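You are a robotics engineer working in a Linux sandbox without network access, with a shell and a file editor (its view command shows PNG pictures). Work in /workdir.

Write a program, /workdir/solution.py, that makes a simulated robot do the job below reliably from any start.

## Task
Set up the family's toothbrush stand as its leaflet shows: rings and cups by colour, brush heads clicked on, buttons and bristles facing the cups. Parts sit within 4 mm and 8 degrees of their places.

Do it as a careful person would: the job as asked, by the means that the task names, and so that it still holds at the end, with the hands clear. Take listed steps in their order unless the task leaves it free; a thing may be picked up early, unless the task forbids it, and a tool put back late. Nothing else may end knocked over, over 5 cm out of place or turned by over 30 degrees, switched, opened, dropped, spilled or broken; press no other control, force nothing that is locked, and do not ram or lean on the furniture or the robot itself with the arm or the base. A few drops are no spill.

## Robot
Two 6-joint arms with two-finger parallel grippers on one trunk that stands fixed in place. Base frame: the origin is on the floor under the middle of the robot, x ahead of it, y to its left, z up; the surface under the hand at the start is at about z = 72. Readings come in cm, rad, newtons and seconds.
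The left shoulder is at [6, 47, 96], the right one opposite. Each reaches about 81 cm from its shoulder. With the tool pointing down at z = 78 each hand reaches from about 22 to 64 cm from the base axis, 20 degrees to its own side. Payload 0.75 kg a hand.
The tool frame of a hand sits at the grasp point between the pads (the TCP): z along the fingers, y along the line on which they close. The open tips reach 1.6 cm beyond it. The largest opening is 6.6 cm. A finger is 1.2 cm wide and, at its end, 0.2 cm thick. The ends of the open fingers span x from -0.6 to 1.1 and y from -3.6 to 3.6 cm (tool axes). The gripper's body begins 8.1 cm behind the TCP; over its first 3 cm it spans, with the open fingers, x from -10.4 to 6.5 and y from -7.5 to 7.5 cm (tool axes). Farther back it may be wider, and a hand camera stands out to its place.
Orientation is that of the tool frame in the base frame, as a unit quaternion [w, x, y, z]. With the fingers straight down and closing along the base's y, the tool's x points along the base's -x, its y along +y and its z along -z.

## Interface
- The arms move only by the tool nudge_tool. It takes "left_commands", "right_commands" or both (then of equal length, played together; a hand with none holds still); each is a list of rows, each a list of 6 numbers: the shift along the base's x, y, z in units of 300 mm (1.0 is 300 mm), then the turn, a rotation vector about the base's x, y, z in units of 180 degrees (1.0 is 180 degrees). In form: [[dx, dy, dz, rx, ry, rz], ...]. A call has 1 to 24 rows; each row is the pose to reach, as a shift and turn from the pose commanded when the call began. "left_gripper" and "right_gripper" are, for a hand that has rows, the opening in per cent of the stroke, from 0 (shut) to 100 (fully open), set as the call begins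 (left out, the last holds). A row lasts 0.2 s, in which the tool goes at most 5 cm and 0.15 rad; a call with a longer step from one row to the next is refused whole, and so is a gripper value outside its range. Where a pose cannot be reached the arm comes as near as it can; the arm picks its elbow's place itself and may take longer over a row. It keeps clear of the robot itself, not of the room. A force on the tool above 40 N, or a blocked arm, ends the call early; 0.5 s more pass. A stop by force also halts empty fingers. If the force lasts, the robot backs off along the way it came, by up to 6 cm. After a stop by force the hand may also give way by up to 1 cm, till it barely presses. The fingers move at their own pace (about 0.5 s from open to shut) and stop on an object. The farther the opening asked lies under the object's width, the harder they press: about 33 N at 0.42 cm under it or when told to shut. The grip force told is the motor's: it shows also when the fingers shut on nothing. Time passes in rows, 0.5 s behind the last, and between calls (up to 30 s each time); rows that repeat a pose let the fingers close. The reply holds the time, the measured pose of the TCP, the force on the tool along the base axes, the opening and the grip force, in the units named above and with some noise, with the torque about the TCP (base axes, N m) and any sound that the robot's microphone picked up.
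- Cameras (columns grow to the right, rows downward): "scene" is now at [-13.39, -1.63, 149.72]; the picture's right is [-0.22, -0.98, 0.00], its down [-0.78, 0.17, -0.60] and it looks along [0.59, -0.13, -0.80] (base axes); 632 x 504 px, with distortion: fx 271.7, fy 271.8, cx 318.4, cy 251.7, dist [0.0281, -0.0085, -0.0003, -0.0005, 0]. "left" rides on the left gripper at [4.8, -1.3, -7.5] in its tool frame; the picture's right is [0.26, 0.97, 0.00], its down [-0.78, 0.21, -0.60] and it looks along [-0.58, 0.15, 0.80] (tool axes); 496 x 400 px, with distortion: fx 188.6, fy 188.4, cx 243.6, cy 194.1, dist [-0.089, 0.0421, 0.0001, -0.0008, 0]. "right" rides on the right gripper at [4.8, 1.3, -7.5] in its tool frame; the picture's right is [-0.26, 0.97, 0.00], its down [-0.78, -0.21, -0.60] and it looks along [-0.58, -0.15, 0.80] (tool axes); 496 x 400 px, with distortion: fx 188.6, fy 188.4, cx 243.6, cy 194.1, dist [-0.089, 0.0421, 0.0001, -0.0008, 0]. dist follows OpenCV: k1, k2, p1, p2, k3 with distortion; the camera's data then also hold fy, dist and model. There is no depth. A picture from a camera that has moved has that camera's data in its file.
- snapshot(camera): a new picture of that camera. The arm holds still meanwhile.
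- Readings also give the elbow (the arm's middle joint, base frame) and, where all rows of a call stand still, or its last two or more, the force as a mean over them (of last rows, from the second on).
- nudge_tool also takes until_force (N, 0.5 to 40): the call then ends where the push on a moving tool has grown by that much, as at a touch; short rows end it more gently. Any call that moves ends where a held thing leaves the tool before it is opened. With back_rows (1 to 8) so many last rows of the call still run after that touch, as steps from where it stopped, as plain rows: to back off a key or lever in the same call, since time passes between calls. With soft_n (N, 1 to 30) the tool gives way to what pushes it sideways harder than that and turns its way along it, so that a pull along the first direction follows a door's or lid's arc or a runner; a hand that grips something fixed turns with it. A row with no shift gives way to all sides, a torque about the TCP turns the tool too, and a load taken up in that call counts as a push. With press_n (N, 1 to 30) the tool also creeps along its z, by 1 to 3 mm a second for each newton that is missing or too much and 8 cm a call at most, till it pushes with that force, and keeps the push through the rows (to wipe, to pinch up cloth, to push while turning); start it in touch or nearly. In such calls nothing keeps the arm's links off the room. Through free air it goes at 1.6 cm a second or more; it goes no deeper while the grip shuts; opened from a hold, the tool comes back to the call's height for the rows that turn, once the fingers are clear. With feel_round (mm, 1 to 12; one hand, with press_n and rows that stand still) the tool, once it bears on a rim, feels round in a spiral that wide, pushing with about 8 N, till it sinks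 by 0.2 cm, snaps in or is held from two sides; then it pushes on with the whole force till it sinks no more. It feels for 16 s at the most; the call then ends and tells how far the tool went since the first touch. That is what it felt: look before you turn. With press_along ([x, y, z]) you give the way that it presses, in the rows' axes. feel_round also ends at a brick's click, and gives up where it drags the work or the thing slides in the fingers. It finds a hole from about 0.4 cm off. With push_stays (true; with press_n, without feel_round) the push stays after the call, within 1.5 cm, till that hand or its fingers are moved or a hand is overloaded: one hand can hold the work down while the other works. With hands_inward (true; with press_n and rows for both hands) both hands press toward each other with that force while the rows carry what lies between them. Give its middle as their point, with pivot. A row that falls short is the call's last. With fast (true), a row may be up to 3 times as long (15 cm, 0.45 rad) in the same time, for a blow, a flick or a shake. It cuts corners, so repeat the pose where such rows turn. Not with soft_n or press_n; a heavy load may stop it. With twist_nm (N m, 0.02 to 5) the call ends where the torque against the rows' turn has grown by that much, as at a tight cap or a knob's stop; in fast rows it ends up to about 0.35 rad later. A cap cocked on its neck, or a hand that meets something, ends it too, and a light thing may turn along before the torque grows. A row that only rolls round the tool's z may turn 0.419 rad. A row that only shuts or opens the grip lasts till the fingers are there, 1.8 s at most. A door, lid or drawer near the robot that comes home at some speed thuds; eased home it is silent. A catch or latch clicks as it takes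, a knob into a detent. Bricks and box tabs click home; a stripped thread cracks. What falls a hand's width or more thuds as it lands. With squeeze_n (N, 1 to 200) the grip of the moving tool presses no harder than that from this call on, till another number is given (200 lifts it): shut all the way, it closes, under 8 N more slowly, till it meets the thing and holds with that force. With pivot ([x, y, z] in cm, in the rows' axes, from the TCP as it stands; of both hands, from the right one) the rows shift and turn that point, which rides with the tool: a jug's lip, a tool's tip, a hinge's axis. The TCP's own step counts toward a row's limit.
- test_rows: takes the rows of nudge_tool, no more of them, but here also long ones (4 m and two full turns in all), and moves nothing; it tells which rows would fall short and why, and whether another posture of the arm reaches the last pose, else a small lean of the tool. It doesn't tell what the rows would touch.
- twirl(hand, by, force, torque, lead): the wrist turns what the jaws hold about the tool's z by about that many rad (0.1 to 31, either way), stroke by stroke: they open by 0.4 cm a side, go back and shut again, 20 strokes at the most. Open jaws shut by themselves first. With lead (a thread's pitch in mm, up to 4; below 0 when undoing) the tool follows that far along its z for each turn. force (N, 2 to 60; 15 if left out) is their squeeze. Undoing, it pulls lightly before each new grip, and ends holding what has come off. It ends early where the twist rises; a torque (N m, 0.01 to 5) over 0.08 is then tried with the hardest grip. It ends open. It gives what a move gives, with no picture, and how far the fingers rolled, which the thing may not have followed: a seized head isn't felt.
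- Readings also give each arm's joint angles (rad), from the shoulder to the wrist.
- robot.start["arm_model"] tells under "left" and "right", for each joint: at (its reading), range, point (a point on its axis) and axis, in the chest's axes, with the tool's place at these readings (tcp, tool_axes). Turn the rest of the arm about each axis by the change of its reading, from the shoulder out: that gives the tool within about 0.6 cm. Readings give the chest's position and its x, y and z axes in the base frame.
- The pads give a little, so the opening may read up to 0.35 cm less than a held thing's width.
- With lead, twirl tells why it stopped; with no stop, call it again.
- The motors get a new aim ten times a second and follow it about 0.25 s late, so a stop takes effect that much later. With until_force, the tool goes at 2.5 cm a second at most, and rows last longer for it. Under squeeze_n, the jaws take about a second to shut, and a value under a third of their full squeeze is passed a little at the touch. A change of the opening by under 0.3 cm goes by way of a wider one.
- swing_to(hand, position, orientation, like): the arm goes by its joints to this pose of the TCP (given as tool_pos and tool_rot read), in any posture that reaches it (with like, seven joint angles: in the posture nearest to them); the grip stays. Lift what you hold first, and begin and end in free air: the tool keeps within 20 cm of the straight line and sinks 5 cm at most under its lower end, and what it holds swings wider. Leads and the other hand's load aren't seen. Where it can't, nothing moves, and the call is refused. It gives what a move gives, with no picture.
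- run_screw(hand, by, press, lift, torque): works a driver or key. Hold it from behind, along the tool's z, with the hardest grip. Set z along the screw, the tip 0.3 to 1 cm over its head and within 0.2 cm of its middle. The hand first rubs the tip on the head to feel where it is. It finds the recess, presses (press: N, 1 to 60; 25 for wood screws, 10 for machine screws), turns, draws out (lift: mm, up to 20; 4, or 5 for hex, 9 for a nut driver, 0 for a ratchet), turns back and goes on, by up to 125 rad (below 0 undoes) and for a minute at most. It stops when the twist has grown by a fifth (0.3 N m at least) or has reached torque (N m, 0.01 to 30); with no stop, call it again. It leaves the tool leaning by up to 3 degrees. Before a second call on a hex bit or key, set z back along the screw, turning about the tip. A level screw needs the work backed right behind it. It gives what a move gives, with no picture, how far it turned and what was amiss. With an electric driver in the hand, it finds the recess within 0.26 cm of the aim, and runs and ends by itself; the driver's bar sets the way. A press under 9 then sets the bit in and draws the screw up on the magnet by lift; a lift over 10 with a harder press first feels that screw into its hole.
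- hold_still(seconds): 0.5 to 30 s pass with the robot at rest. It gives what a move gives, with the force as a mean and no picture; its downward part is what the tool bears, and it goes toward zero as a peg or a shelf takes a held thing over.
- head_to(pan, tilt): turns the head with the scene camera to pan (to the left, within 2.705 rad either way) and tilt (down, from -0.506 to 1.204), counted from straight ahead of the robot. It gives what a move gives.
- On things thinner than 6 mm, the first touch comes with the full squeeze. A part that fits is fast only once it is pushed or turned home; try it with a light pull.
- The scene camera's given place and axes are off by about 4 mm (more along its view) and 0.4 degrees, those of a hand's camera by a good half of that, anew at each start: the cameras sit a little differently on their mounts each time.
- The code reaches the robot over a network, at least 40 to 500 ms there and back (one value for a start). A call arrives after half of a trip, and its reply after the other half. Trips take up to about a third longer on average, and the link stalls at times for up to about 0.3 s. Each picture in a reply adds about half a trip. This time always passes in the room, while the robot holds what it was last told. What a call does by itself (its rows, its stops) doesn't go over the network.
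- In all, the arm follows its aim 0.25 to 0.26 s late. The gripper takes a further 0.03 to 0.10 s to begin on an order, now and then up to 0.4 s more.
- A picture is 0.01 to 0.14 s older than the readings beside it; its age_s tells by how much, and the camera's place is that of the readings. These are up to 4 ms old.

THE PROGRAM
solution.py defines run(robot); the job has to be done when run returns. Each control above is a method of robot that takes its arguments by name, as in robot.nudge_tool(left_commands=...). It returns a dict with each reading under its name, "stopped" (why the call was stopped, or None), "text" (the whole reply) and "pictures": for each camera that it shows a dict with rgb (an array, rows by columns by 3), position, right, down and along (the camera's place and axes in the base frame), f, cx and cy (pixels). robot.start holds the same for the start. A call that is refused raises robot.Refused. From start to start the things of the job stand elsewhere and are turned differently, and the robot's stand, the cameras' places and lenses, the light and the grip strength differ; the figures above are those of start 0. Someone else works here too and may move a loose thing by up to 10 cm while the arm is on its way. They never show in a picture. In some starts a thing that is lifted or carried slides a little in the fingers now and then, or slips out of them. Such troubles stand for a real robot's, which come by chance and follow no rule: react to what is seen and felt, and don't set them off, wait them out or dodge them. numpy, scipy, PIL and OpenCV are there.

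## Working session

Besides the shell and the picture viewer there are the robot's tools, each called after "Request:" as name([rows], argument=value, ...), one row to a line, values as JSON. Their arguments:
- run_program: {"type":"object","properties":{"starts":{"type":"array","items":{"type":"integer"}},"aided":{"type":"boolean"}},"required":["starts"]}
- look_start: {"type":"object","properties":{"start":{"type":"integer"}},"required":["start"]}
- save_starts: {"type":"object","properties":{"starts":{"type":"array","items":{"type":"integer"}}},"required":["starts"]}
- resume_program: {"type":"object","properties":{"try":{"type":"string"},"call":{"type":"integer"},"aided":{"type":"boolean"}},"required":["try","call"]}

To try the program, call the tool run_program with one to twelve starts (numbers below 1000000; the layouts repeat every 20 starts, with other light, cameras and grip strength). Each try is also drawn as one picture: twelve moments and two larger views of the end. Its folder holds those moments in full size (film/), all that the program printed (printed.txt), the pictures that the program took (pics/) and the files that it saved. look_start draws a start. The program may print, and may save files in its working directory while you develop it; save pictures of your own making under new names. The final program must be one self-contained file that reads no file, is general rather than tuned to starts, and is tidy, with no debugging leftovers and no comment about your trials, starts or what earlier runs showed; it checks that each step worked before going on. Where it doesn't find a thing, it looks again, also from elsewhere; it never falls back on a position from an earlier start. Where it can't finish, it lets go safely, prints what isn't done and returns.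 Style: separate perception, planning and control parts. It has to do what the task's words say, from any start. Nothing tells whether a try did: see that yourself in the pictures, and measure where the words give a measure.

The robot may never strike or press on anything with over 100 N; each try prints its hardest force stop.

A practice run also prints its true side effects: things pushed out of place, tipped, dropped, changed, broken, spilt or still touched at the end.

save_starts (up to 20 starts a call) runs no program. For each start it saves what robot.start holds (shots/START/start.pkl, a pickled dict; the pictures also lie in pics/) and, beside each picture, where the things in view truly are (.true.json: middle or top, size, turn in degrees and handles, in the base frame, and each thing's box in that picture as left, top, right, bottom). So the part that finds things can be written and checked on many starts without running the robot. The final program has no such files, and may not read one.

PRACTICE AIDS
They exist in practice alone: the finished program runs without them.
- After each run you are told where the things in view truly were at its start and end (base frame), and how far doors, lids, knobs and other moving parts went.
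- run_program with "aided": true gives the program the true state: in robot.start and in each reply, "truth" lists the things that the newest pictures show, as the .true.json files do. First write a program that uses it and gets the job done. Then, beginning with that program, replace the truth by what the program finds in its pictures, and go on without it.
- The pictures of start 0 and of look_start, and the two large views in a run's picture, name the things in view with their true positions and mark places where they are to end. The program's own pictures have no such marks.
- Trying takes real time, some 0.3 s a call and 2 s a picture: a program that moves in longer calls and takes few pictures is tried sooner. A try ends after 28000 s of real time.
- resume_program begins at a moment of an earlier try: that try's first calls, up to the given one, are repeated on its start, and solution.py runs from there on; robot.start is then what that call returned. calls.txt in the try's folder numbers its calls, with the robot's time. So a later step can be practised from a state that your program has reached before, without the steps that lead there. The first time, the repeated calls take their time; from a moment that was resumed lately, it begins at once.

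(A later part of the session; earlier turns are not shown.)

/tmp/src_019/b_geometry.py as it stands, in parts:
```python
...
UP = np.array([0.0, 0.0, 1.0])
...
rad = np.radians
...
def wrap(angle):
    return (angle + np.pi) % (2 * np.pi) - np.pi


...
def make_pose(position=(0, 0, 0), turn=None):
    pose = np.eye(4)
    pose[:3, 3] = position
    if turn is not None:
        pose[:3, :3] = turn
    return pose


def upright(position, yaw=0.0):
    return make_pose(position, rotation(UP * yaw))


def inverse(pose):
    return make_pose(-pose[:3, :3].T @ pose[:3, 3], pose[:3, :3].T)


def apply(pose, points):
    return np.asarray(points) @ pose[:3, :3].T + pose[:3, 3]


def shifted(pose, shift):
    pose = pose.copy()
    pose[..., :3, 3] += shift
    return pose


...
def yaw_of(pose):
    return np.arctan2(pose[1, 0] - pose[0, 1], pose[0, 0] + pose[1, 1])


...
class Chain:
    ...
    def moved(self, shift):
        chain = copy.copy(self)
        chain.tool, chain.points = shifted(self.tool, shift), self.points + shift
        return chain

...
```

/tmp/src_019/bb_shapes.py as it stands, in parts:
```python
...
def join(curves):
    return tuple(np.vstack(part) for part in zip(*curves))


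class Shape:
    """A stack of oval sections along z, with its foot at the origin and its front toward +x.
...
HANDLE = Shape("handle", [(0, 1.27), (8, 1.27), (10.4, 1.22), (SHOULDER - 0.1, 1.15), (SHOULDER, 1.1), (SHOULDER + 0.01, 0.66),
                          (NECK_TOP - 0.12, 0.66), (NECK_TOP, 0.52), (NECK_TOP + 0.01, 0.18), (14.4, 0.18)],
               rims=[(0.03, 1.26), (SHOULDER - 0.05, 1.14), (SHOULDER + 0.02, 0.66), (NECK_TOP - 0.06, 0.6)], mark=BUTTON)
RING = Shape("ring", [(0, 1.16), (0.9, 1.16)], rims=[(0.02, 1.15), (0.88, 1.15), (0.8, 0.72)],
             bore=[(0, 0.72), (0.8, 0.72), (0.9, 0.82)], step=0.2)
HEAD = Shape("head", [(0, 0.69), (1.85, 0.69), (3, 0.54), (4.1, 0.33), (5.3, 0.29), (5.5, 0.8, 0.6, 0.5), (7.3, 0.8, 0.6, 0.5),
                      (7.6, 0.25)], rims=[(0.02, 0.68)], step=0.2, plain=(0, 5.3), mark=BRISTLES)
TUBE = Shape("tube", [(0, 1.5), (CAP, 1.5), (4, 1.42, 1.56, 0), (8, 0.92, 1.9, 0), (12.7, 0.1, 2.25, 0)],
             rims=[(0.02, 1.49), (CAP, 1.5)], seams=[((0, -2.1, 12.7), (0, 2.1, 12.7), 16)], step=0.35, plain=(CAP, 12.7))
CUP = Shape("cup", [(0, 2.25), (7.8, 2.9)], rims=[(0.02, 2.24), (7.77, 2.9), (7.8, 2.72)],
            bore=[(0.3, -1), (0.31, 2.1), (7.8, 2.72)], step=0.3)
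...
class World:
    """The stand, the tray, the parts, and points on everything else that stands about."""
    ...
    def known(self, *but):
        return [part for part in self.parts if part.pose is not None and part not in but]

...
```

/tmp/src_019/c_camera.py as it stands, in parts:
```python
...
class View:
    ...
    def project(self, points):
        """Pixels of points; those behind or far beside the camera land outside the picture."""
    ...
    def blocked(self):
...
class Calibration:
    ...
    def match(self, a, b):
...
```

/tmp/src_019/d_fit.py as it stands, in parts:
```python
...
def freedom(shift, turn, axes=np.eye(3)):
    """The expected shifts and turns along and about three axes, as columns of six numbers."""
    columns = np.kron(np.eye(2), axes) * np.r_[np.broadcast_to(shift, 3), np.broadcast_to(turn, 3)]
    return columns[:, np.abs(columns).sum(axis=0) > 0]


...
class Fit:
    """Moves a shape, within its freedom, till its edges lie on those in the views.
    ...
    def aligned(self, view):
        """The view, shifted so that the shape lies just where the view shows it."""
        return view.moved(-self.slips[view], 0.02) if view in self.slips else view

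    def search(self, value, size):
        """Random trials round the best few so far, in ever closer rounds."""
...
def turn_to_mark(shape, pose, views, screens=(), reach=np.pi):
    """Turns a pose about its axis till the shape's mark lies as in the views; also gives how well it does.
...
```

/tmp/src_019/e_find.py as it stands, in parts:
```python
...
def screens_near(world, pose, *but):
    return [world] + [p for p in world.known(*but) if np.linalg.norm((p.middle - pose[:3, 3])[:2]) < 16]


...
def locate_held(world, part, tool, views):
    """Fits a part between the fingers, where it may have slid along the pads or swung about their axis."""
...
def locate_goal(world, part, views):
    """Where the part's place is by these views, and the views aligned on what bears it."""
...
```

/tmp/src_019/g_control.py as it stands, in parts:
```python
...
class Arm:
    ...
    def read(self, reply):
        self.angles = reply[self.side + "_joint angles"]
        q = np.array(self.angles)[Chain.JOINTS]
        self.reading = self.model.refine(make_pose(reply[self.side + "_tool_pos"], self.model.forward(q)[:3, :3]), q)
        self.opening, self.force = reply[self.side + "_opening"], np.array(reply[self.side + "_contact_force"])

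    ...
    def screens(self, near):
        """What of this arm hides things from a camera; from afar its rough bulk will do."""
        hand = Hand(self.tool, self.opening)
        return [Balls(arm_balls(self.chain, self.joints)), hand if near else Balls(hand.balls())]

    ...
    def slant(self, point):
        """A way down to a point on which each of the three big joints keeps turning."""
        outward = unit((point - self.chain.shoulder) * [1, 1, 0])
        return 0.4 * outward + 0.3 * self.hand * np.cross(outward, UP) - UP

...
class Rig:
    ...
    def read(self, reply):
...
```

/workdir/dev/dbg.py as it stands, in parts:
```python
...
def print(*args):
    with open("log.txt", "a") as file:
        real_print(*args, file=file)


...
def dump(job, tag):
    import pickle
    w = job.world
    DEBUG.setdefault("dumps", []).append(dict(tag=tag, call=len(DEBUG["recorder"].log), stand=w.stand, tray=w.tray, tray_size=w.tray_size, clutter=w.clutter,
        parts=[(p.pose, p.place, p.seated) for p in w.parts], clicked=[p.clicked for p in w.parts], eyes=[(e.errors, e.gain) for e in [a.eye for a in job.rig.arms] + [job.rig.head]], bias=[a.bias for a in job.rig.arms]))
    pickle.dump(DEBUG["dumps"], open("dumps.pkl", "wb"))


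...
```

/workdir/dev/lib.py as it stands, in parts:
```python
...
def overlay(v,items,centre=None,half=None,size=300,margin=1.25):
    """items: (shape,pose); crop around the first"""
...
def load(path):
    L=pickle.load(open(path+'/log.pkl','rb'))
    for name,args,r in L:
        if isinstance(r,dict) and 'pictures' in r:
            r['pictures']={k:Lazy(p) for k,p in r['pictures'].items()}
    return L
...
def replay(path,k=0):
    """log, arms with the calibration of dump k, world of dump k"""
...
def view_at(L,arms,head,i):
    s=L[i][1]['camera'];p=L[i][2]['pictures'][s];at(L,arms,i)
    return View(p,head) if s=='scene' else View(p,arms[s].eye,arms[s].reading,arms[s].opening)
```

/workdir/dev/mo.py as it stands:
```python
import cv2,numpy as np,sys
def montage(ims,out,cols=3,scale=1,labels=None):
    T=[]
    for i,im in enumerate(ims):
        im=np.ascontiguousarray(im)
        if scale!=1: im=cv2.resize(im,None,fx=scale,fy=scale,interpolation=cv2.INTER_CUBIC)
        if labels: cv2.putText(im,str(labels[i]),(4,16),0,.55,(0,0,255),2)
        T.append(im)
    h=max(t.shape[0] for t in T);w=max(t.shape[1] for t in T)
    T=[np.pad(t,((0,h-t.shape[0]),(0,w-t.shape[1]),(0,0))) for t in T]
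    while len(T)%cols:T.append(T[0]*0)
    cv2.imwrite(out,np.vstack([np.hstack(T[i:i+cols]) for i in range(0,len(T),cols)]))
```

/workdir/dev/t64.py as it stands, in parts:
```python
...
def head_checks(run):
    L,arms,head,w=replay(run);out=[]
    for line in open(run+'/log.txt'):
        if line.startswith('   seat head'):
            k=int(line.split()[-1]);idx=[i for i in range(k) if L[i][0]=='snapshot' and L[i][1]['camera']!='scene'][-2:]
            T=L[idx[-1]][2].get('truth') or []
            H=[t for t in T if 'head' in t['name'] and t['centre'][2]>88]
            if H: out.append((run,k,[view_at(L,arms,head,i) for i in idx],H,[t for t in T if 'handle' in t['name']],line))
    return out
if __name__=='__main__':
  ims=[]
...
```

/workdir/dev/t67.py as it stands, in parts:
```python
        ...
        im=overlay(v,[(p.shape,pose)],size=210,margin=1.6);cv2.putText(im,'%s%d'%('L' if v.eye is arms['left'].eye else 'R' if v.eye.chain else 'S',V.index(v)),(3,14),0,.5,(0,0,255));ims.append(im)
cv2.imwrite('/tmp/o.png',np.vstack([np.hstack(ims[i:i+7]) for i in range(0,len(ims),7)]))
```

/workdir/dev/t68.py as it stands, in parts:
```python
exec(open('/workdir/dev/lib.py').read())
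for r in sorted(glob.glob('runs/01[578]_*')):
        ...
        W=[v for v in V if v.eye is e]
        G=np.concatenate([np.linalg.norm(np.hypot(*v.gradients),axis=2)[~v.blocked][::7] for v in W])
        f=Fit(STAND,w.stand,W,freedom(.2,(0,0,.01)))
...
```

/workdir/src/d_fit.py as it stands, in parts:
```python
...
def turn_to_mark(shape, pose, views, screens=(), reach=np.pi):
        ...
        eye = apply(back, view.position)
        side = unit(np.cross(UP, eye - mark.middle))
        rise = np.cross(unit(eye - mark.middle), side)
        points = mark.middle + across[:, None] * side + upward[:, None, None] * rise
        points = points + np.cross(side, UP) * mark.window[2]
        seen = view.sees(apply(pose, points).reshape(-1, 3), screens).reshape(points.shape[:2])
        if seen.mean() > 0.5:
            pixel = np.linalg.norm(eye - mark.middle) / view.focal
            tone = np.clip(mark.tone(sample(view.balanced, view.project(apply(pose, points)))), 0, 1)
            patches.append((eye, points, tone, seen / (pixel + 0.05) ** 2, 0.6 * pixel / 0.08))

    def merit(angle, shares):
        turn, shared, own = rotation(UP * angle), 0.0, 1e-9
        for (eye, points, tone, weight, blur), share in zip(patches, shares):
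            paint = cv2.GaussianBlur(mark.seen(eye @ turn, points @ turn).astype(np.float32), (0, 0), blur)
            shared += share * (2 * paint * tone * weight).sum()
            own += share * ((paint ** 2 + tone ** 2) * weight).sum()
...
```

```bash
cd /workdir && export OMP_NUM_THREADS=1 OPENBLAS_NUM_THREADS=1; cat > dev/t69.py <<'EOF'
# measured turn vs truth at each seat check
import pickle,sys,re,numpy as np
for run in sys.argv[1:]:
    L=pickle.load(open(run+'/log.pkl','rb'));print('==',run)
    D=pickle.load(open(run+'/dumps.pkl','rb'));st=D[0]['stand'];place=None;out=[]
    def truth(i,name,y):
        for j in range(i-1,max(i-14,0),-1):
            r=L[j][2]
            T=r.get('truth') if isinstance(r,dict) else None
            for t in T or []:
                if name in t['name'] and abs(t['centre'][1]-y)<1.2 and abs(t['centre'][0]-st[0,3])<1.5:return t
    lines=open(run+'/log.txt').read().split('\n');rows={}
    for l in lines:
        m=re.match(r'(adjust )?(?:\w+ )?(handle|head|tube|ring|cup) (\d) ',l)
        if m: place=int(m[3])
        m=re.match(r'   seat (?:\w+ )?(handle|head|tube) ([\d.]+) mark ([\d.]+) .* turn (\S+) \S+ (\d+)',l)
        if m: rows.setdefault(int(m[5]),[]).append((m[1],float(m[3]),float(m[4])))
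    for i,rs in rows.items():
        if rs[0][0]=='tube':ys=[0]
        else:
            # place from the camera's aim
            k=i-1;best=None
            P=[L[j][2]['pictures'][L[j][1]['camera']] for j in range(i-1,max(i-9,0),-1) if L[j][0]=='snapshot'][:2]
            ys=[min((12.35,5.15,-5.15,-12.35),key=lambda y:sum(np.linalg.norm(np.cross(np.array([st[0,3],st[1,3]+y,0])-np.array(p['position'])*[1,1,0],np.array([p['down'][0]*.0+p['along'][0],p['along'][1],0]))) for p in P))]
        s='%d y%+.0f'%(i,ys[0])
        for name,mark,turn in rs:
            t=truth(i,{'head':'brush head'}.get(name,name),st[1,3]+ys[0])
            s+=' %s %.0f/%s%s'%(name[:2],turn,'%.0f'%((t['yaw']+180)%180-90) if t else '?',' m%.1f'%mark if 0<mark<.75 else '')
        out.append(s)
    print(' | '.join(out))
EOF
python3 dev/t69.py runs/019_start{0,2,4,5,8,11,14,19}
```

```text
== runs/019_start0
82 y+5 ha 1/1 | 178 y-5 ha -1/0 m0.7 | 259 y+12 ha -2/2 | 310 y-12 ha 2/3 | 351 y+5 ha -0/1 | 475 y-5 ha -1/0 | 519 y+12 ha -2/2 | 558 y-12 ha 2/2 | 610 y+5 ha 0/1 he -5/-3 | 673 y-5 ha -2/0 he -4/-5 | 732 y+12 ha -1/2 he 1/1 | 787 y-12 ha 1/2 he -3/? | 907 y+0 tu 2/2 | 911 y-5 ha -3/-1 he -8/-5 | 919 y+5 ha -2/2 he -2/-2 | 925 y+12 ha -0/2 he 2/1 | 934 y-12 ha 2/2 he -4/? | 959 y-5 ha 2/3 he 6/2 | 985 y-5 ha -4/-1 he -2/-3
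== runs/019_start2
84 y+12 ha 0/? | 186 y-5 ha -1/-1 | 232 y+12 ha 2/3 | 277 y-12 ha 0/1 | 326 y+12 ha -1/3 | 379 y-5 ha -1/-1 | 423 y+12 ha -0/2 | 462 y-12 ha 0/1 | 518 y+12 ha -1/2 he -2/? | 582 y-5 ha -1/0 he 3/4 | 647 y+12 ha -0/2 he -0/-2 | 700 y-12 ha -1/0 he -1/? | 784 y+0 tu 1/0 | 791 y-12 ha -1/0 he 2/? | 799 y-5 ha -2/0 he 4/3 | 806 y+12 ha -0/2 he -3/-2 | 812 y+12 ha -1/2 he -0/-2 | 990 y-5 ha -2/0 he 4/3
== runs/019_start4
86 y+5 ha -1/1 | 135 y-5 ha 3/2 | 300 y+12 ha -1/0 | 373 y-12 ha -0/0 | 379 y-12 ha -0/0 | 423 y+5 ha -1/1 | 477 y-5 ha 1/4 | 520 y+12 ha -2/0 | 583 y-12 ha -1/0 | 641 y+5 ha -1/1 he -10/-10 | 662 y+5 ha 7/9 he -4/-3 | 684 y+5 ha 0/3 he -8/-10 | 706 y+5 ha 5/9 he -2/-2 | 728 y+5 ha 1/4 he -6/-7 | 749 y+5 ha 2/5 he -1/-1 | 805 y-5 ha 4/4 he 0/-2 | 864 y+12 ha -2/-1 he 1/3 | 1198 y-12 ha -3/-1 he -1/4 | 1344 y+0 tu 1/1 | 1348 y-5 ha 1/4 he -1/-2 | 1356 y+5 ha -2/1 he -4/-6 | 1362 y+12 ha -3/-1 he 4/? | 1371 y-12 ha -1/-1 he 4/4 | 1544 y-5 ha 2/4 he -7/-2
== runs/019_start5
86 y+5 ha 1/1 m0.7 | 139 y-5 ha -2/-2 | 254 y+12 ha 1/4 | 370 y-12 ha 3/4 | 501 y+5 ha -0/1 m0.7 | 567 y-5 ha -3/-2 | 633 y+12 ha 0/4 | 677 y-12 ha 3/4 | 797 y+5 ha 3/1 he 1/2 | 853 y-5 ha -4/-2 he 4/6 | 926 y+12 ha 2/4 he 4/3 | 984 y-12 ha 2/4 he 3/? | 1056 y+0 tu 2/5 | 1061 y+5 ha -1/0 he -1/1 | 1067 y-12 ha 2/4 he 3/? | 1073 y-5 ha -1/1 he 7/9 | 1080 y+12 ha 2/4 he 5/4 | 1105 y-5 ha -8/-5 he -0/2 | 1128 y-5 ha 1/4 he 7/11 | 1152 y-5 ha -5/-3 he 1/4 | 1176 y+12 ha -4/0 he -3/-1
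== runs/019_start8
82 y+12 ha -1/? | 127 y-5 ha 3/4 m0.7 | 291 y+12 ha 4/6 | 370 y-12 ha -2/-1 | 411 y+12 ha -1/6 | 450 y-5 ha 3/4 | 490 y+12 ha 2/6 | 531 y-12 ha -0/-1 | 589 y+12 ha -1/6 he -1/? | 644 y-5 ha 1/4 he -3/1 | 714 y+12 ha 1/6 he 0/? m0.0 | 852 y+12 ha -0/5 he 0/? m0.0
== runs/019_start11
89 y+5 ha 3/4 | 141 y-5 ha 3/3 | 220 y+12 ha -3/-1 | 262 y-12 ha -1/0 m0.7 | 305 y+5 ha 1/4 | 348 y-5 ha 1/3 | 383 y+12 ha -4/-2 | 668 y-12 ha -2/0 | 725 y+5 ha 0/4 he 5/4 | 778 y-5 ha 0/3 he -4/-6 | 841 y+12 ha -4/-2 he 9/9 | 864 y+12 ha -12/-9 he -0/0 | 888 y+12 ha 1/4 he 13/13 | 914 y+12 ha -12/-8 he -1/0 | 940 y+12 ha 3/6 he 15/14 | 963 y+12 ha -11/-9 he 0/0 | 988 y+12 ha -0/2 he 10/10 | 1011 y+12 ha -11/-8 he -0/0 | 1036 y+12 ha 1/4 he 11/12 | 1059 y+12 ha -8/-6 he 1/1 | 1084 y+12 ha 0/3 he 10/10 | 1110 y+12 ha -9/-5 he 1/0 | 1134 y+12 ha 1/3 he 8/9 | 1157 y+12 ha -4/-2 he 1/3 | 1204 y-12 ha -3/0 he 6/9 | 1229 y-12 ha -7/-5 he 3/? | 1251 y-12 ha 0/2 he 10/? | 1274 y-12 ha -3/-2 he -1/? | 1346 y+0 tu 2/0 | 1352 y-12 ha -4/-2 he 0/0 | 1358 y-5 ha -1/1 he -5/-8 | 1364 y+12 ha -4/-2 he 2/3 | 1368 y+5 ha -4/0 he -1/0 | 1543 y+12 ha -4/-2 he 3/3 | 1549 y-5 ha -1/1 he -8/-8 | 1571 y-5 ha 5/9 he -2/0
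== runs/019_start14
83 y+5 ha -0/1 | 145 y-5 ha -3/-1 | 196 y+12 ha 1/2 | 248 y-12 ha 2/3 | 301 y+12 ha -1/2 | 341 y-5 ha -3/-1 | 492 y+12 ha 0/2 | 534 y-12 ha 3/4 | 590 y+12 ha -1/2 he -0/? | 644 y-5 ha 0/-1 he 1/4 | 700 y+12 ha 1/3 he -2/-2 m0.7 | 756 y-12 ha 3/5 he -2/?
== runs/019_start19
88 y+5 ha 1/2 | 137 y-5 ha 3/4 | 209 y+12 ha 0/0 | 261 y-12 ha 6/6 | 287 y-12 ha -2/0 | 331 y+5 ha 1/2 | 368 y-5 ha 2/3 | 407 y+12 ha -2/0 | 528 y-12 ha -1/-1 | 585 y+5 ha 3/2 he 1/3 | 639 y-5 ha 1/3 he 0/3 | 698 y+12 ha -4/-1 he 0/? m0.1 | 805 y+12 ha -7/-3 he -1/? | 829 y+12 ha 2/4 he 6/? | 852 y+12 ha -1/2 he -0/?
```

```bash
cd /workdir && export OMP_NUM_THREADS=1 OPENBLAS_NUM_THREADS=1; cat > dev/t70.py <<'EOF'
# head yaw from study to click
import pickle,sys,re,numpy as np
from scipy.spatial.transform import Rotation as R
for run in sys.argv[1:]:
    L=pickle.load(open(run+'/log.pkl','rb'));lines=open(run+'/log.txt').read().split('\n')
    def head(i,p,rad=2.5):
        r=L[i][2];T=[t for t in (r.get('truth') or [] if isinstance(r,dict) else []) if 'brush head' in t['name']]
        T=[t for t in T if np.hypot(t['centre'][0]-p[0],t['centre'][1]-p[1])<rad]
        return T[0] if T else None
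    for n,l in enumerate(lines):
        m=re.match(r'head (\d) (\w+) final \S+ (\S+ \S+ \S+ \S+)',l)
        if not m: continue
        side=m[2];st=next(x for x in lines[n::-1] if x.startswith('   study'));y=float(re.search(r'-> (\S+)',st)[1]);i0=int(l.split()[-1])
        g=next((x for x in lines[n:n+8] if 'gripped ' in x),None)
        if not g: continue
        ig=int(g.split()[-1]);p=L[ig-1][2][side+'_tool_pos'];t=head(ig-3,p) or head(ig-2,p)
        if not t: continue
        s='%s h%s %s %s study %+.0f'%(run[-2:],m[1],side[0],m[3],(y-t['yaw']+90+180)%360-180);t0=t['yaw'];t1=head(ig-1,p);t2=head(ig,p)
        s+=' grip %+.0f lift %+.0f'%(t1['yaw']-t0 if t1 else 99,t2['yaw']-t0 if t2 else 99)
        end=next(k for k in range(n+1,len(lines)) if lines[k].startswith(('   seat','Setback')))
        hv=[x for x in lines[n:end] if 'hover' in x];dn=[x for x in lines[n:end] if x.startswith('   down')]
        if hv and dn:
            ih=int(hv[-1].split()[-1]);idn=int(dn[-1].split()[-1]);seq=[]
            for i in range(ih-3,idn+9):
                r=L[i][2]
                if L[i][0]=='nudge_tool' or i<ih:
                    q=r.get(side+'_tool_pos') or p;p=q if side+'_tool_pos' in r else p
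                    t=head(i,p,3);seq.append(('|' if i in(ih,idn) else '')+('%.0f'%(t['yaw']+90) if t else '?')+('!' if r.get('heard') else ''))
            s+=' hover(%s) '%hv[-1].split('turn ')[1].split()[0]+' '.join(seq)
        print(s)
EOF
python3 dev/t70.py runs/019_start{0,2,4,5,8,11,14,19}
```

```text
t0 h1 l h-11 t35 h-30 t35 study -1 grip -2 lift -3 hover(-0.1) -2 -2 -2 |-2 -2 -2 -2 -3 |-3 -3 -3 -3! -3 -3 -3
t0 h2 r h31 t42 h60 t42 study +1 grip -3 lift -3 hover(-0.2) -4 -4 -4 |-4 -4 -4 -5 -5 -5 |-5 -5 -5 -5! -5 -5 ?
t0 h0 l h-23 t34 h-70 t35 study -2 grip -1 lift -1 hover(-0.0) 1 1 1 |1 1 1 1 1 |2 1 1! 1 1 1 1
t2 h1 l h-1 t35 h-20 t35 study -1 grip +0 lift +1 hover(-0.1) 1 1 1 |1 1 1 1 0 0 |0 1 1! 1 1 1 1
t2 h2 r h37 t42 h70 t42 study -3 grip +0 lift +0 hover(0.0) 3 3 3 |3 2 2 3 3 3 |3 3 3 3! 3 4 ?
t2 h0 l h-21 t35 h-70 t35 study -1 grip -2 lift -2 hover(0.2) -1 -1 -1 |-1 -1 -1 -1 -1 |-1 -1 -2! -1 -2 ? ?
t2 h3 r h-30 t42 h-20 t42 study +0 grip +0 lift +0 hover(-0.0) ? ? ? |? ? ? ? ? ? |? ? ?! ? ? ? ?
t4 h1 l h-12 t35 h-30 t35 study -2 grip -14 lift -14 hover(0.3) -11 -11 -11 |-11 -11 -11 -11 -10 |-11 -11 -11 -10! -10 -10 -10
t4 h2 r h31 t42 h60 t42 study +1 grip +0 lift +0 hover(-0.0) -1 -1 -1 |-1 -2 -2 -2 -2 |-2 -2 -2 -2! -2 -2 ?
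t4 h3 r h-95 t25 h60 t25 study -4 grip +0 lift +0 hover(0.1) 5 5 5 |5 5 4 5 4 4 |4 4 4 4! 4 4 4
t5 h1 r h20 t50 h50 t50 study +0 grip +2 lift +2 hover(0.0) 2 2 2 |2 2 1 1 1 2 |2 2 2! 2 2 ? ?
t5 h2 r h8 t42 h-10 t42 study -2 grip +0 lift +3 hover(0.2) 7 7 7 |7 7 7 6 6 6 |6 6 6 6! 6 6 ?
t5 h0 l h-31 t50 h-20 t50 study -1 grip +0 lift +0 hover(0.5) 2 2 2 |2 3 3 3 3 |3 3 3! 3 3 ? ?
t8 h1 l h-2 t42 h-20 t42 study -2 grip +1 lift +1 hover(0.1) 2 2 2 |2 2 2 2 3 |3 3 3! 3 3 ? ?
t8 h2 l h6 t50 h-40 t50 study -4 grip -1 lift -2 hover(-0.1) 1 1 1 |1 1 1 1 1 1 |1 1 1! 1 1 ? ?
t8 h0 l h-2 t42 h10 t42 study -1 grip -1 lift -2 hover(0.2) -2 -2 -2 |-2 -2 -2 -2 -3 |-3 -2 -3 -3 -8 -10 -11 ? 27
11 h1 l h18 t35 h1 t35 study -2 grip +0 lift +0 hover(0.3) 3 3 3 |3 3 3 3 3 |3 3 3 3! 3 4 ?
11 h2 l h17 t35 h-29 t35 study -3 grip -9 lift -9 hover(-0.1) -6 -6 -6 |-6 -6 -6 -6 -6 |-6 -6 -6 -6! -6 -6 -6
11 h0 l h-130 t25 h-99 t25 study +0 grip +7 lift +7 hover(-0.2) 8 8 8 |8 9 9 9 9 |9 9 9 9! 9 9 9
14 h1 l h-1 t35 h-20 t35 study -1 grip +2 lift +3 hover(0.0) 3 3 3 |3 4 3 3 3 3 |3 4 3! 3 3 ? ?
14 h2 l h-13 t42 h-60 t42 study -3 grip +0 lift +0 hover(0.0) 4 4 4 |4 4 4 4 4 |4 4 4 4! 4 4 ?
14 h0 l h-58 t15 h-30 t15 study +2 grip +0 lift +0 hover(-0.0) -1 -1 -1 |-1 -1 -1 -2 -1 |-1 -1 -2! -2 -2 -2 -2
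19 h1 l h-1 t34 h-20 t35 study -1 grip +0 lift +1 hover(0.2) 2 2 2 |2 2 2 2 2 2 |2 3 3 3! 3 3 ?
19 h2 l h-10 t42 h-60 t42 study +0 grip +1 lift +2 hover(-0.1) 2 2 2 |2 2 2 2 2 |2 3 3! 3 3 ? ?
19 h0 l h-100 t25 h-70 t25 study +0 grip -4 lift -3 hover(0.0) -3 -3 -3 |-3 -3 -3 -3 -2 |-2 -2 -2 -2 -2 ? ? ?! ?
```

```bash
cd /workdir && export OMP_NUM_THREADS=1 OPENBLAS_NUM_THREADS=1; cat > dev/t71.py <<'EOF'
# collect views of heads at the last hover, with the true yaw
exec(open('/workdir/dev/lib.py').read())
import re
def cases(runs):
  for run in runs:
    L,arms,hd,w=replay(run);lines=open(run+'/log.txt').read().split('\n');D=pickle.load(open(run+'/dumps.pkl','rb'))
    for n,l in enumerate(lines):
        m=re.match(r'head (\d) (\w+) final \S+ (\S+ \S+ \S+ \S+)',l)
        if not m: continue
        side=m[2];end=next(k for k in range(n+1,len(lines)) if lines[k].startswith(('   seat','Setback')))
        hv=[x for x in lines[n:end] if 'hover' in x];g=[x for x in lines[n:end] if 'gripped ' in x]
        if not hv:continue
        ih=int(hv[-1].split()[-1]);ig=int(g[0].split()[-1]);p=L[ih-3][2].get(side+'_tool_pos') or L[ih-4][2].get(side+'_tool_pos') or L[ih-5][2].get(side+'_tool_pos')
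        T=[t for i in (ih-1,ih-2) for t in L[i][2]['truth'] if 'brush head' in t['name'] and np.hypot(t['centre'][0]-p[0],t['centre'][1]-p[1])<3]
        if not T:continue
        V=[]
        for i in (ih-2,ih-1):
            if L[i][0]!='snapshot':continue
            v=view_at(L,arms,hd,i);s=L[i][1]['camera'];o=arms['left' if s=='right' else 'right'];v.screens=o.screens(True);v.own=s==side;V.append(v)
        arm=arms[side];k=max(j for j,d in enumerate(D) if d['call']<ih)
        ww=World();ww.stand,ww.tray,ww.tray_size=w.stand,w.tray,w.tray_size
        for q,(pose,place,seated) in zip(ww.parts,D[k]['parts']):q.pose,q.place,q.seated=(pose if seated else None),place,seated
        part=next(q for q in ww.parts if q.shape is HEAD and not q.seated);part.place=int(m[1])
        goal=ww.goal(part);part.pose=shifted(goal,UP*.9-1.2*arm.slant(goal[:3,3]))
        yield dict(tag='%s h%s %s %s'%(run[-2:],m[1],side[0],m[3].split(' ',2)[2]),views=V,world=ww,part=part,tool=arm.tool,yaw=T[0]['yaw']+90,stand=np.degrees(yaw_of(w.stand)))
if __name__=='__main__':
    C=list(cases(sorted(glob.glob('runs/019_*'))))
    for c in C:
        for v in c['views']:
            for k in ('blocked','tints','gradients','balanced'):v.__dict__.pop(k,None)
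    pickle.dump(C,open('/tmp/hover.pkl','wb'))
    ims=[]
    for c in C[:12]:
        for v in c['views']:
            u=v.project(apply(c['part'].pose,UP*4));h=v.focal*5.5/np.linalg.norm(v.position-c['part'].middle)
            im=overlay(v,[],u,h,250);cv2.putText(im,c['tag'],(3,14),0,.45,(0,0,255));ims.append(im)
    cv2.imwrite('/tmp/o.png',np.vstack([np.hstack(ims[i:i+6]) for i in range(0,24,6)]));print(len(C))
EOF
python3 dev/t71.py
```

```text
Traceback (most recent call last):
  File "/workdir/dev/t71.py", line 31, in <module>
    pickle.dump(C,open('/tmp/hover.pkl','wb'))
    ~~~~~~~~~~~^^^^^^^^^^^^^^^^^^^^^^^^^^^^^^^
_pickle.PicklingError: Can't pickle <function <lambda> at 0x7f55e595ab60>: attribute lookup <lambda> on __main__ failed
```

View /tmp/o.png

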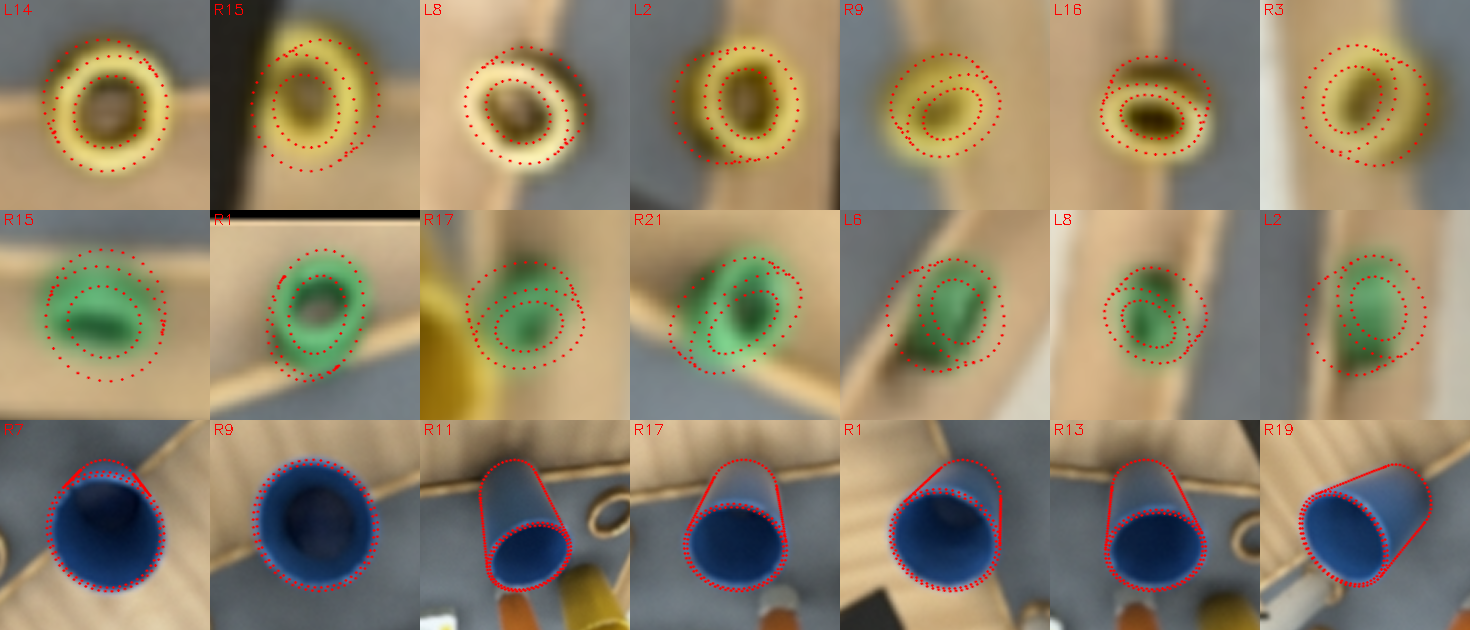

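```bash
cd /workdir && export OMP_NUM_THREADS=1 OPENBLAS_NUM_THREADS=1; cat >> dev/lib.py <<'EOF'
SHAPES=dict(handle=HANDLE,ring=RING,head=HEAD,tube=TUBE,cup=CUP)
def _shape(k):return SHAPES[k]
Shape.__reduce__=lambda s:(_shape,(s.kind,))
EOF
python3 dev/t71.py
```

```text
26
```

View /tmp/o.png

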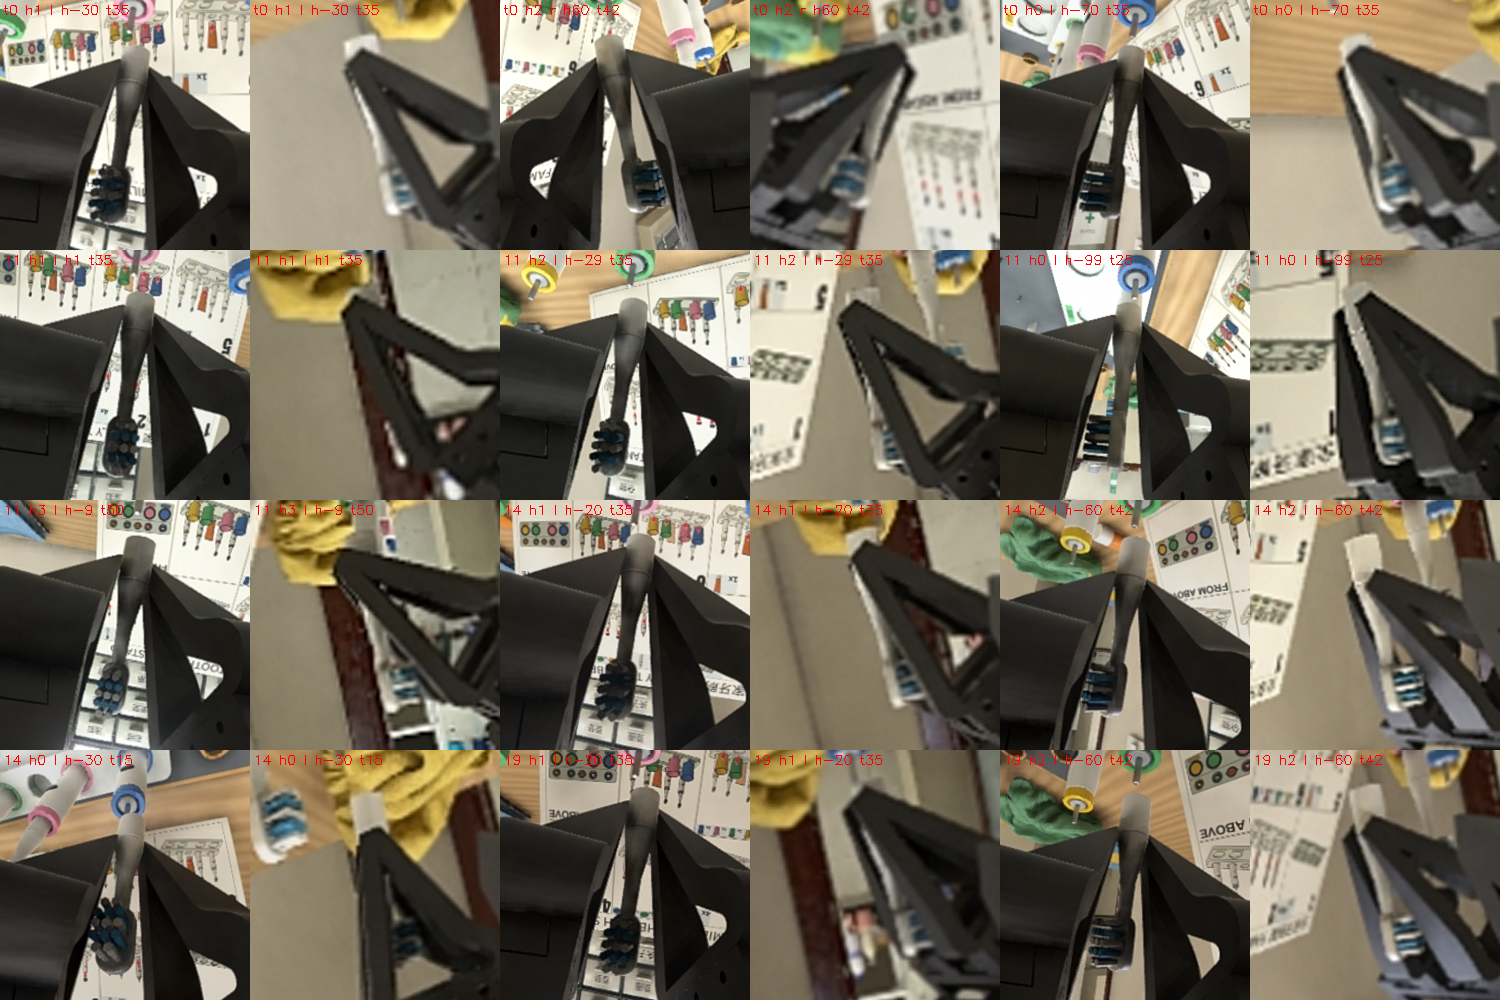

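```bash
cd /workdir && export OMP_NUM_THREADS=1 OPENBLAS_NUM_THREADS=1; cat > dev/t72.py <<'EOF'
exec(open('/workdir/dev/lib.py').read())
C=pickle.load(open('/tmp/hover.pkl','rb'));ims=[]
import builtins;print=lambda *a:None
for c in C[:10]:
    w,p=c['world'],c['part'];V=c['views']
    for v in V[1:]:v.doubt=.25
    goal,V=locate_goal(w,p,V);f=locate_held(w,p,c['tool'],V);p.pose=f.pose;f=locate_held(w,p,c['tool'],V)
    v=V[0];pose=f.pose@upright((0,0,0),rad(c['yaw']-c['stand']))
    u=v.project(apply(pose,UP*5.6));h=v.focal*2.6/np.linalg.norm(v.position-apply(pose,UP*5.6))
    v2=copy.copy(v);v2.rgb=(255*(v.rgb/255.)**.55).astype(np.uint8);e=cv2.morphologyEx(v.blocked.astype(np.uint8),cv2.MORPH_GRADIENT,np.ones((2,2)))>0;v2.rgb[e]=(255,255,0)
    im=overlay(v2,[(HEAD,pose)],u,h,400);cv2.putText(im,c['tag'],(3,14),0,.5,(0,0,255));ims.append(im[:,50:350])
cv2.imwrite('/tmp/o.png',np.vstack([np.hstack(ims[i:i+5]) for i in range(0,10,5)]))
EOF
python3 dev/t72.py
```

```text
(no output)
```

View /tmp/o.png

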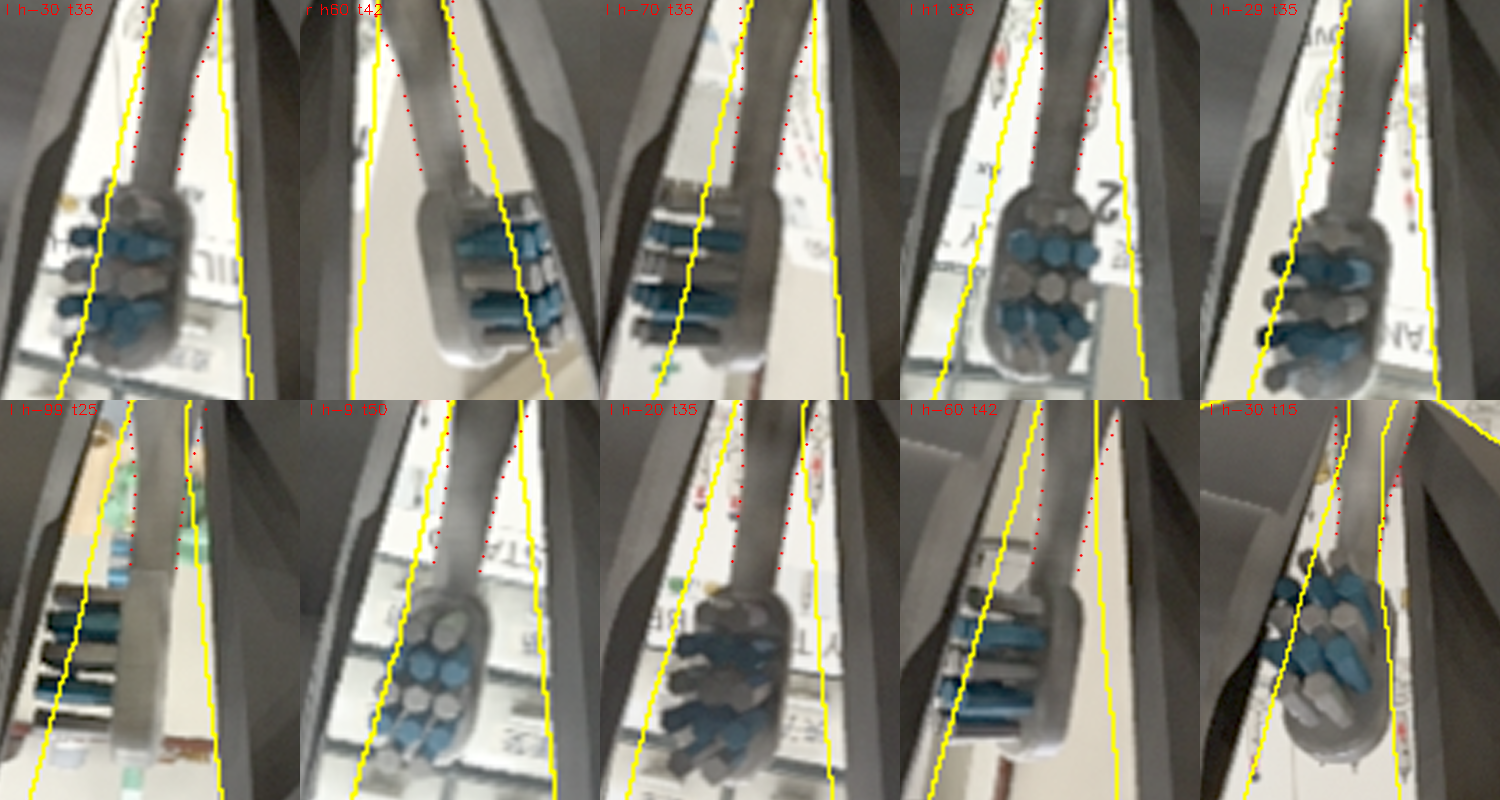

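```bash
cd /workdir && export OMP_NUM_THREADS=1 OPENBLAS_NUM_THREADS=1; cat > dev/t73.py <<'EOF'
exec(open('/workdir/dev/lib.py').read())
import builtins
C=pickle.load(open('/tmp/hover.pkl','rb'))
print=lambda *a:None
for c in C:
    w,p=c['world'],c['part'];V=c['views']
    for v in V[1:]:v.doubt=.25
    goal,V=locate_goal(w,p,V);f=locate_held(w,p,c['tool'],V);p.pose=f.pose;f=locate_held(w,p,c['tool'],V)
    v=copy.copy(V[0]);v.blocked=np.zeros_like(v.blocked);v.screens=[];v.doubt=.001
    pose=f.pose@upright((0,0,0),rad(c['yaw']-c['stand'])-wrap(yaw_of(f.pose)-yaw_of(goal)))
    g=Fit(HEAD,pose,[v],freedom((.02,.08,.02),(.015,.005,.015),c['tool'][:3,:3]),pivot=apply(pose,UP*1.5))
    c['v']=v;c['pose']=g.pose;c['pose0']=pose;e=apply(inverse(g.pose),v.position);c['az']=np.degrees(np.arctan2(e[1],e[0]))
    c['views']=None
    for k in ('tints','gradients','balanced'):v.__dict__.pop(k,None)
    r=[max((turn_to_mark(HEAD,P@make_pose(UP*dz),[v],(),.4)+(dz,) for dz in np.linspace(-.3,.3,7)),key=lambda r:r[1]) for P in (pose,g.pose)]
    builtins.print(c['tag'],'az %.0f sup %.2f n %d'%(c['az'],g.support,g.count),'top moved %.2f'%np.linalg.norm(apply(g.pose,UP*6.5)-apply(pose,UP*6.5)),' '.join('err %+.1f m%.2f dz%.1f'%(np.degrees(wrap(yaw_of(x[0])-yaw_of(pose))),x[1],x[2]) for x in r))
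pickle.dump(C,open('/tmp/hover2.pkl','wb'))
EOF
python3 dev/t73.py | sort -k7 -n
```

```text
11 h0 l h-99 t25 az -96 sup 0.63 n 64 top moved 0.01 err -7.5 m0.62 dz-0.2 err -1.1 m0.61 dz-0.2
t0 h0 l h-70 t35 az -62 sup 0.64 n 64 top moved 0.01 err -6.6 m0.70 dz-0.1 err +22.8 m0.71 dz0.0
t2 h0 l h-70 t35 az -61 sup 0.61 n 64 top moved 0.01 err +0.8 m0.81 dz-0.1 err -0.0 m0.81 dz-0.1
19 h0 l h-70 t25 az -56 sup 0.66 n 63 top moved 0.01 err -0.3 m0.60 dz0.3 err -1.4 m0.60 dz0.3
14 h2 l h-60 t42 az -55 sup 0.61 n 64 top moved 0.04 err +5.6 m0.83 dz-0.1 err -2.9 m0.82 dz-0.1
19 h2 l h-60 t42 az -52 sup 0.59 n 65 top moved 0.20 err -23.1 m0.75 dz-0.1 err +3.5 m0.77 dz-0.1
t8 h2 l h-40 t50 az -34 sup 0.62 n 65 top moved 0.01 err -20.5 m0.76 dz-0.2 err -6.0 m0.76 dz-0.1
t5 h2 r h-10 t42 az -25 sup 0.71 n 64 top moved 0.01 err -2.6 m0.82 dz0.1 err -4.2 m0.83 dz0.1
t0 h1 l h-30 t35 az -20 sup 0.62 n 64 top moved 0.01 err -6.5 m0.78 dz-0.1 err -6.3 m0.78 dz-0.1
14 h0 l h-30 t15 az -19 sup 0.55 n 59 top moved 0.01 err -0.4 m0.83 dz-0.1 err -0.4 m0.82 dz-0.1
t5 h0 l h-20 t50 az -15 sup 0.50 n 64 top moved 0.01 err +2.4 m0.77 dz0.0 err +2.0 m0.78 dz0.0
11 h2 l h-29 t35 az -14 sup 0.75 n 64 top moved 0.01 err -5.3 m0.76 dz0.3 err -5.2 m0.76 dz0.3
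t2 h1 l h-20 t35 az -14 sup 0.63 n 64 top moved 0.01 err -2.3 m0.78 dz-0.1 err -1.9 m0.78 dz-0.1
t8 h1 l h-20 t42 az -14 sup 0.56 n 64 top moved 0.02 err -3.9 m0.72 dz-0.2 err -3.8 m0.73 dz-0.2
14 h1 l h-20 t35 az -13 sup 0.65 n 64 top moved 0.01 err -6.2 m0.56 dz-0.1 err -5.2 m0.56 dz0.0
19 h1 l h-20 t35 az -13 sup 0.67 n 64 top moved 0.01 err -7.4 m0.71 dz-0.2 err -7.2 m0.71 dz-0.2
t4 h0 l h-20 t35 az -13 sup 0.68 n 64 top moved 0.02 err -3.6 m0.78 dz-0.1 err -3.1 m0.79 dz-0.1
t4 h1 l h-30 t35 az -9 sup 0.51 n 65 top moved 0.01 err -5.9 m0.73 dz0.1 err -6.3 m0.72 dz0.1
11 h3 l h-9 t50 az -8 sup 0.73 n 65 top moved 0.01 err -1.1 m0.86 dz-0.1 err -0.6 m0.86 dz-0.1
11 h1 l h1 t35 az 7 sup 0.66 n 65 top moved 0.01 err +3.1 m0.80 dz-0.1 err +2.8 m0.80 dz-0.1
t8 h0 l h10 t42 az 20 sup 0.67 n 65 top moved 0.02 err +2.5 m0.82 dz0.2 err +3.1 m0.82 dz0.2
t5 h1 r h50 t50 az 36 sup 0.16 n 65 top moved 0.02 err -38.3 m0.65 dz0.1 err -36.9 m0.65 dz0.0
t4 h3 r h60 t25 az 45 sup 0.56 n 64 top moved 0.01 err +0.4 m0.78 dz0.0 err -0.6 m0.77 dz0.0
t4 h2 r h60 t42 az 53 sup 0.53 n 64 top moved 0.01 err +11.7 m0.82 dz0.0 err -3.2 m0.82 dz0.1
t0 h2 r h60 t42 az 56 sup 0.62 n 64 top moved 0.01 err +1.7 m0.84 dz-0.1 err +3.1 m0.83 dz-0.1
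t2 h2 r h70 t42 az 56 sup 0.64 n 64 top moved 0.01 err +1.1 m0.72 dz-0.1 err +0.9 m0.73 dz-0.1
```

```bash
cd /workdir && export OMP_NUM_THREADS=1 OPENBLAS_NUM_THREADS=1; cat > dev/t74.py <<'EOF'
# dataset of seat checks (handle, head) with aligned views and true yaw
exec(open('/workdir/dev/lib.py').read())
import re,builtins
out=[];print=lambda *a:None
def crop(v,pose,shape):
    v=copy.copy(v);b=v.blocked
    for k in ('tints','gradients','balanced'):v.__dict__.pop(k,None)
    u=v.project(apply(pose,shape.mark.middle));m=np.zeros_like(v.rgb);x,y=map(int,u);s=np.s_[max(y-50,0):y+50,max(x-50,0):x+50];m[s]=v.rgb[s];v.rgb=m
    return v
for run in sorted(glob.glob('runs/019_*'))[int(sys.argv[1])::2]:
    L,arms,hd,w=replay(run);lines=open(run+'/log.txt').read().split('\n');D=pickle.load(open(run+'/dumps.pkl','rb'))
    calls=sorted({int(l.split()[-1]) for l in lines if l.startswith(('   seat handle','   seat head')) and 'fronts 2' in l})
    for n,i in enumerate(calls):
        d=next((d for d in D if d['call']>=i),None)
        if d is None or n%3==2 and n>16:continue
        for q,(pose,place,seated),ck in zip(w.parts,d['parts'],d['clicked']):q.pose,q.place,q.seated,q.clicked=(pose if seated else None),place,seated,ck
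        S=[j for j in range(i-1,i-14,-1) if L[j][0]=='snapshot'][:2];V=[view_at(L,arms,hd,j) for j in S]
        def off(p):return sum(np.linalg.norm(v.project(p.middle)[0]-v.rgb.shape[1]/2) for v in V)
        H=[p for p in w.known() if p.shape is HANDLE]
        if not H:continue
        h=min(H,key=off)
        for p in (h,w.seated(HEAD,h.place)):
            if not p or (p.shape is HEAD and not any(l.startswith('   seat head') and l.endswith(' %d'%i) for l in lines)):continue
            T=[t for j in range(i-1,i-8,-1) for t in (L[j][2].get('truth') or []) if {'head':'brush head'}.get(p.shape.kind,'handle') in t['name'] and np.hypot(*(np.array(t['centre'])-p.middle)[:2])<1.5]
            if not T:continue
            goal,A=locate_goal(w,p,[v.moved(np.zeros(3),.2) for v in V]);sc=screens_near(w,goal,p)
            f=Fit(p.shape,goal,A,freedom(.2,(.015,.015,0)),screens=sc)
            if f.support<.35:continue
            pose=f.pose@upright((0,0,0),wrap(rad(T[0]['yaw']-90)+yaw_of(w.stand)-yaw_of(f.pose)))
            out.append(dict(tag='%s %d p%d'%(run[-2:],i,h.place),shape=p.shape,pose=pose,views=[crop(f.aligned(v),pose,p.shape) for v in A]))
import zlib
open('/tmp/seat%s.pkl'%sys.argv[1],'wb').write(zlib.compress(pickle.dumps(out),1));builtins.print(len(out))
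EOF
python3 dev/t74.py 0 & python3 dev/t74.py 1; wait; ls -la /tmp/seat*.pkl
```

```text
91
109
-rw-r--r-- 1 agent agent 5895126 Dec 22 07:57 /tmp/seat0.pkl
-rw-r--r-- 1 agent agent 7097405 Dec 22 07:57 /tmp/seat1.pkl
```

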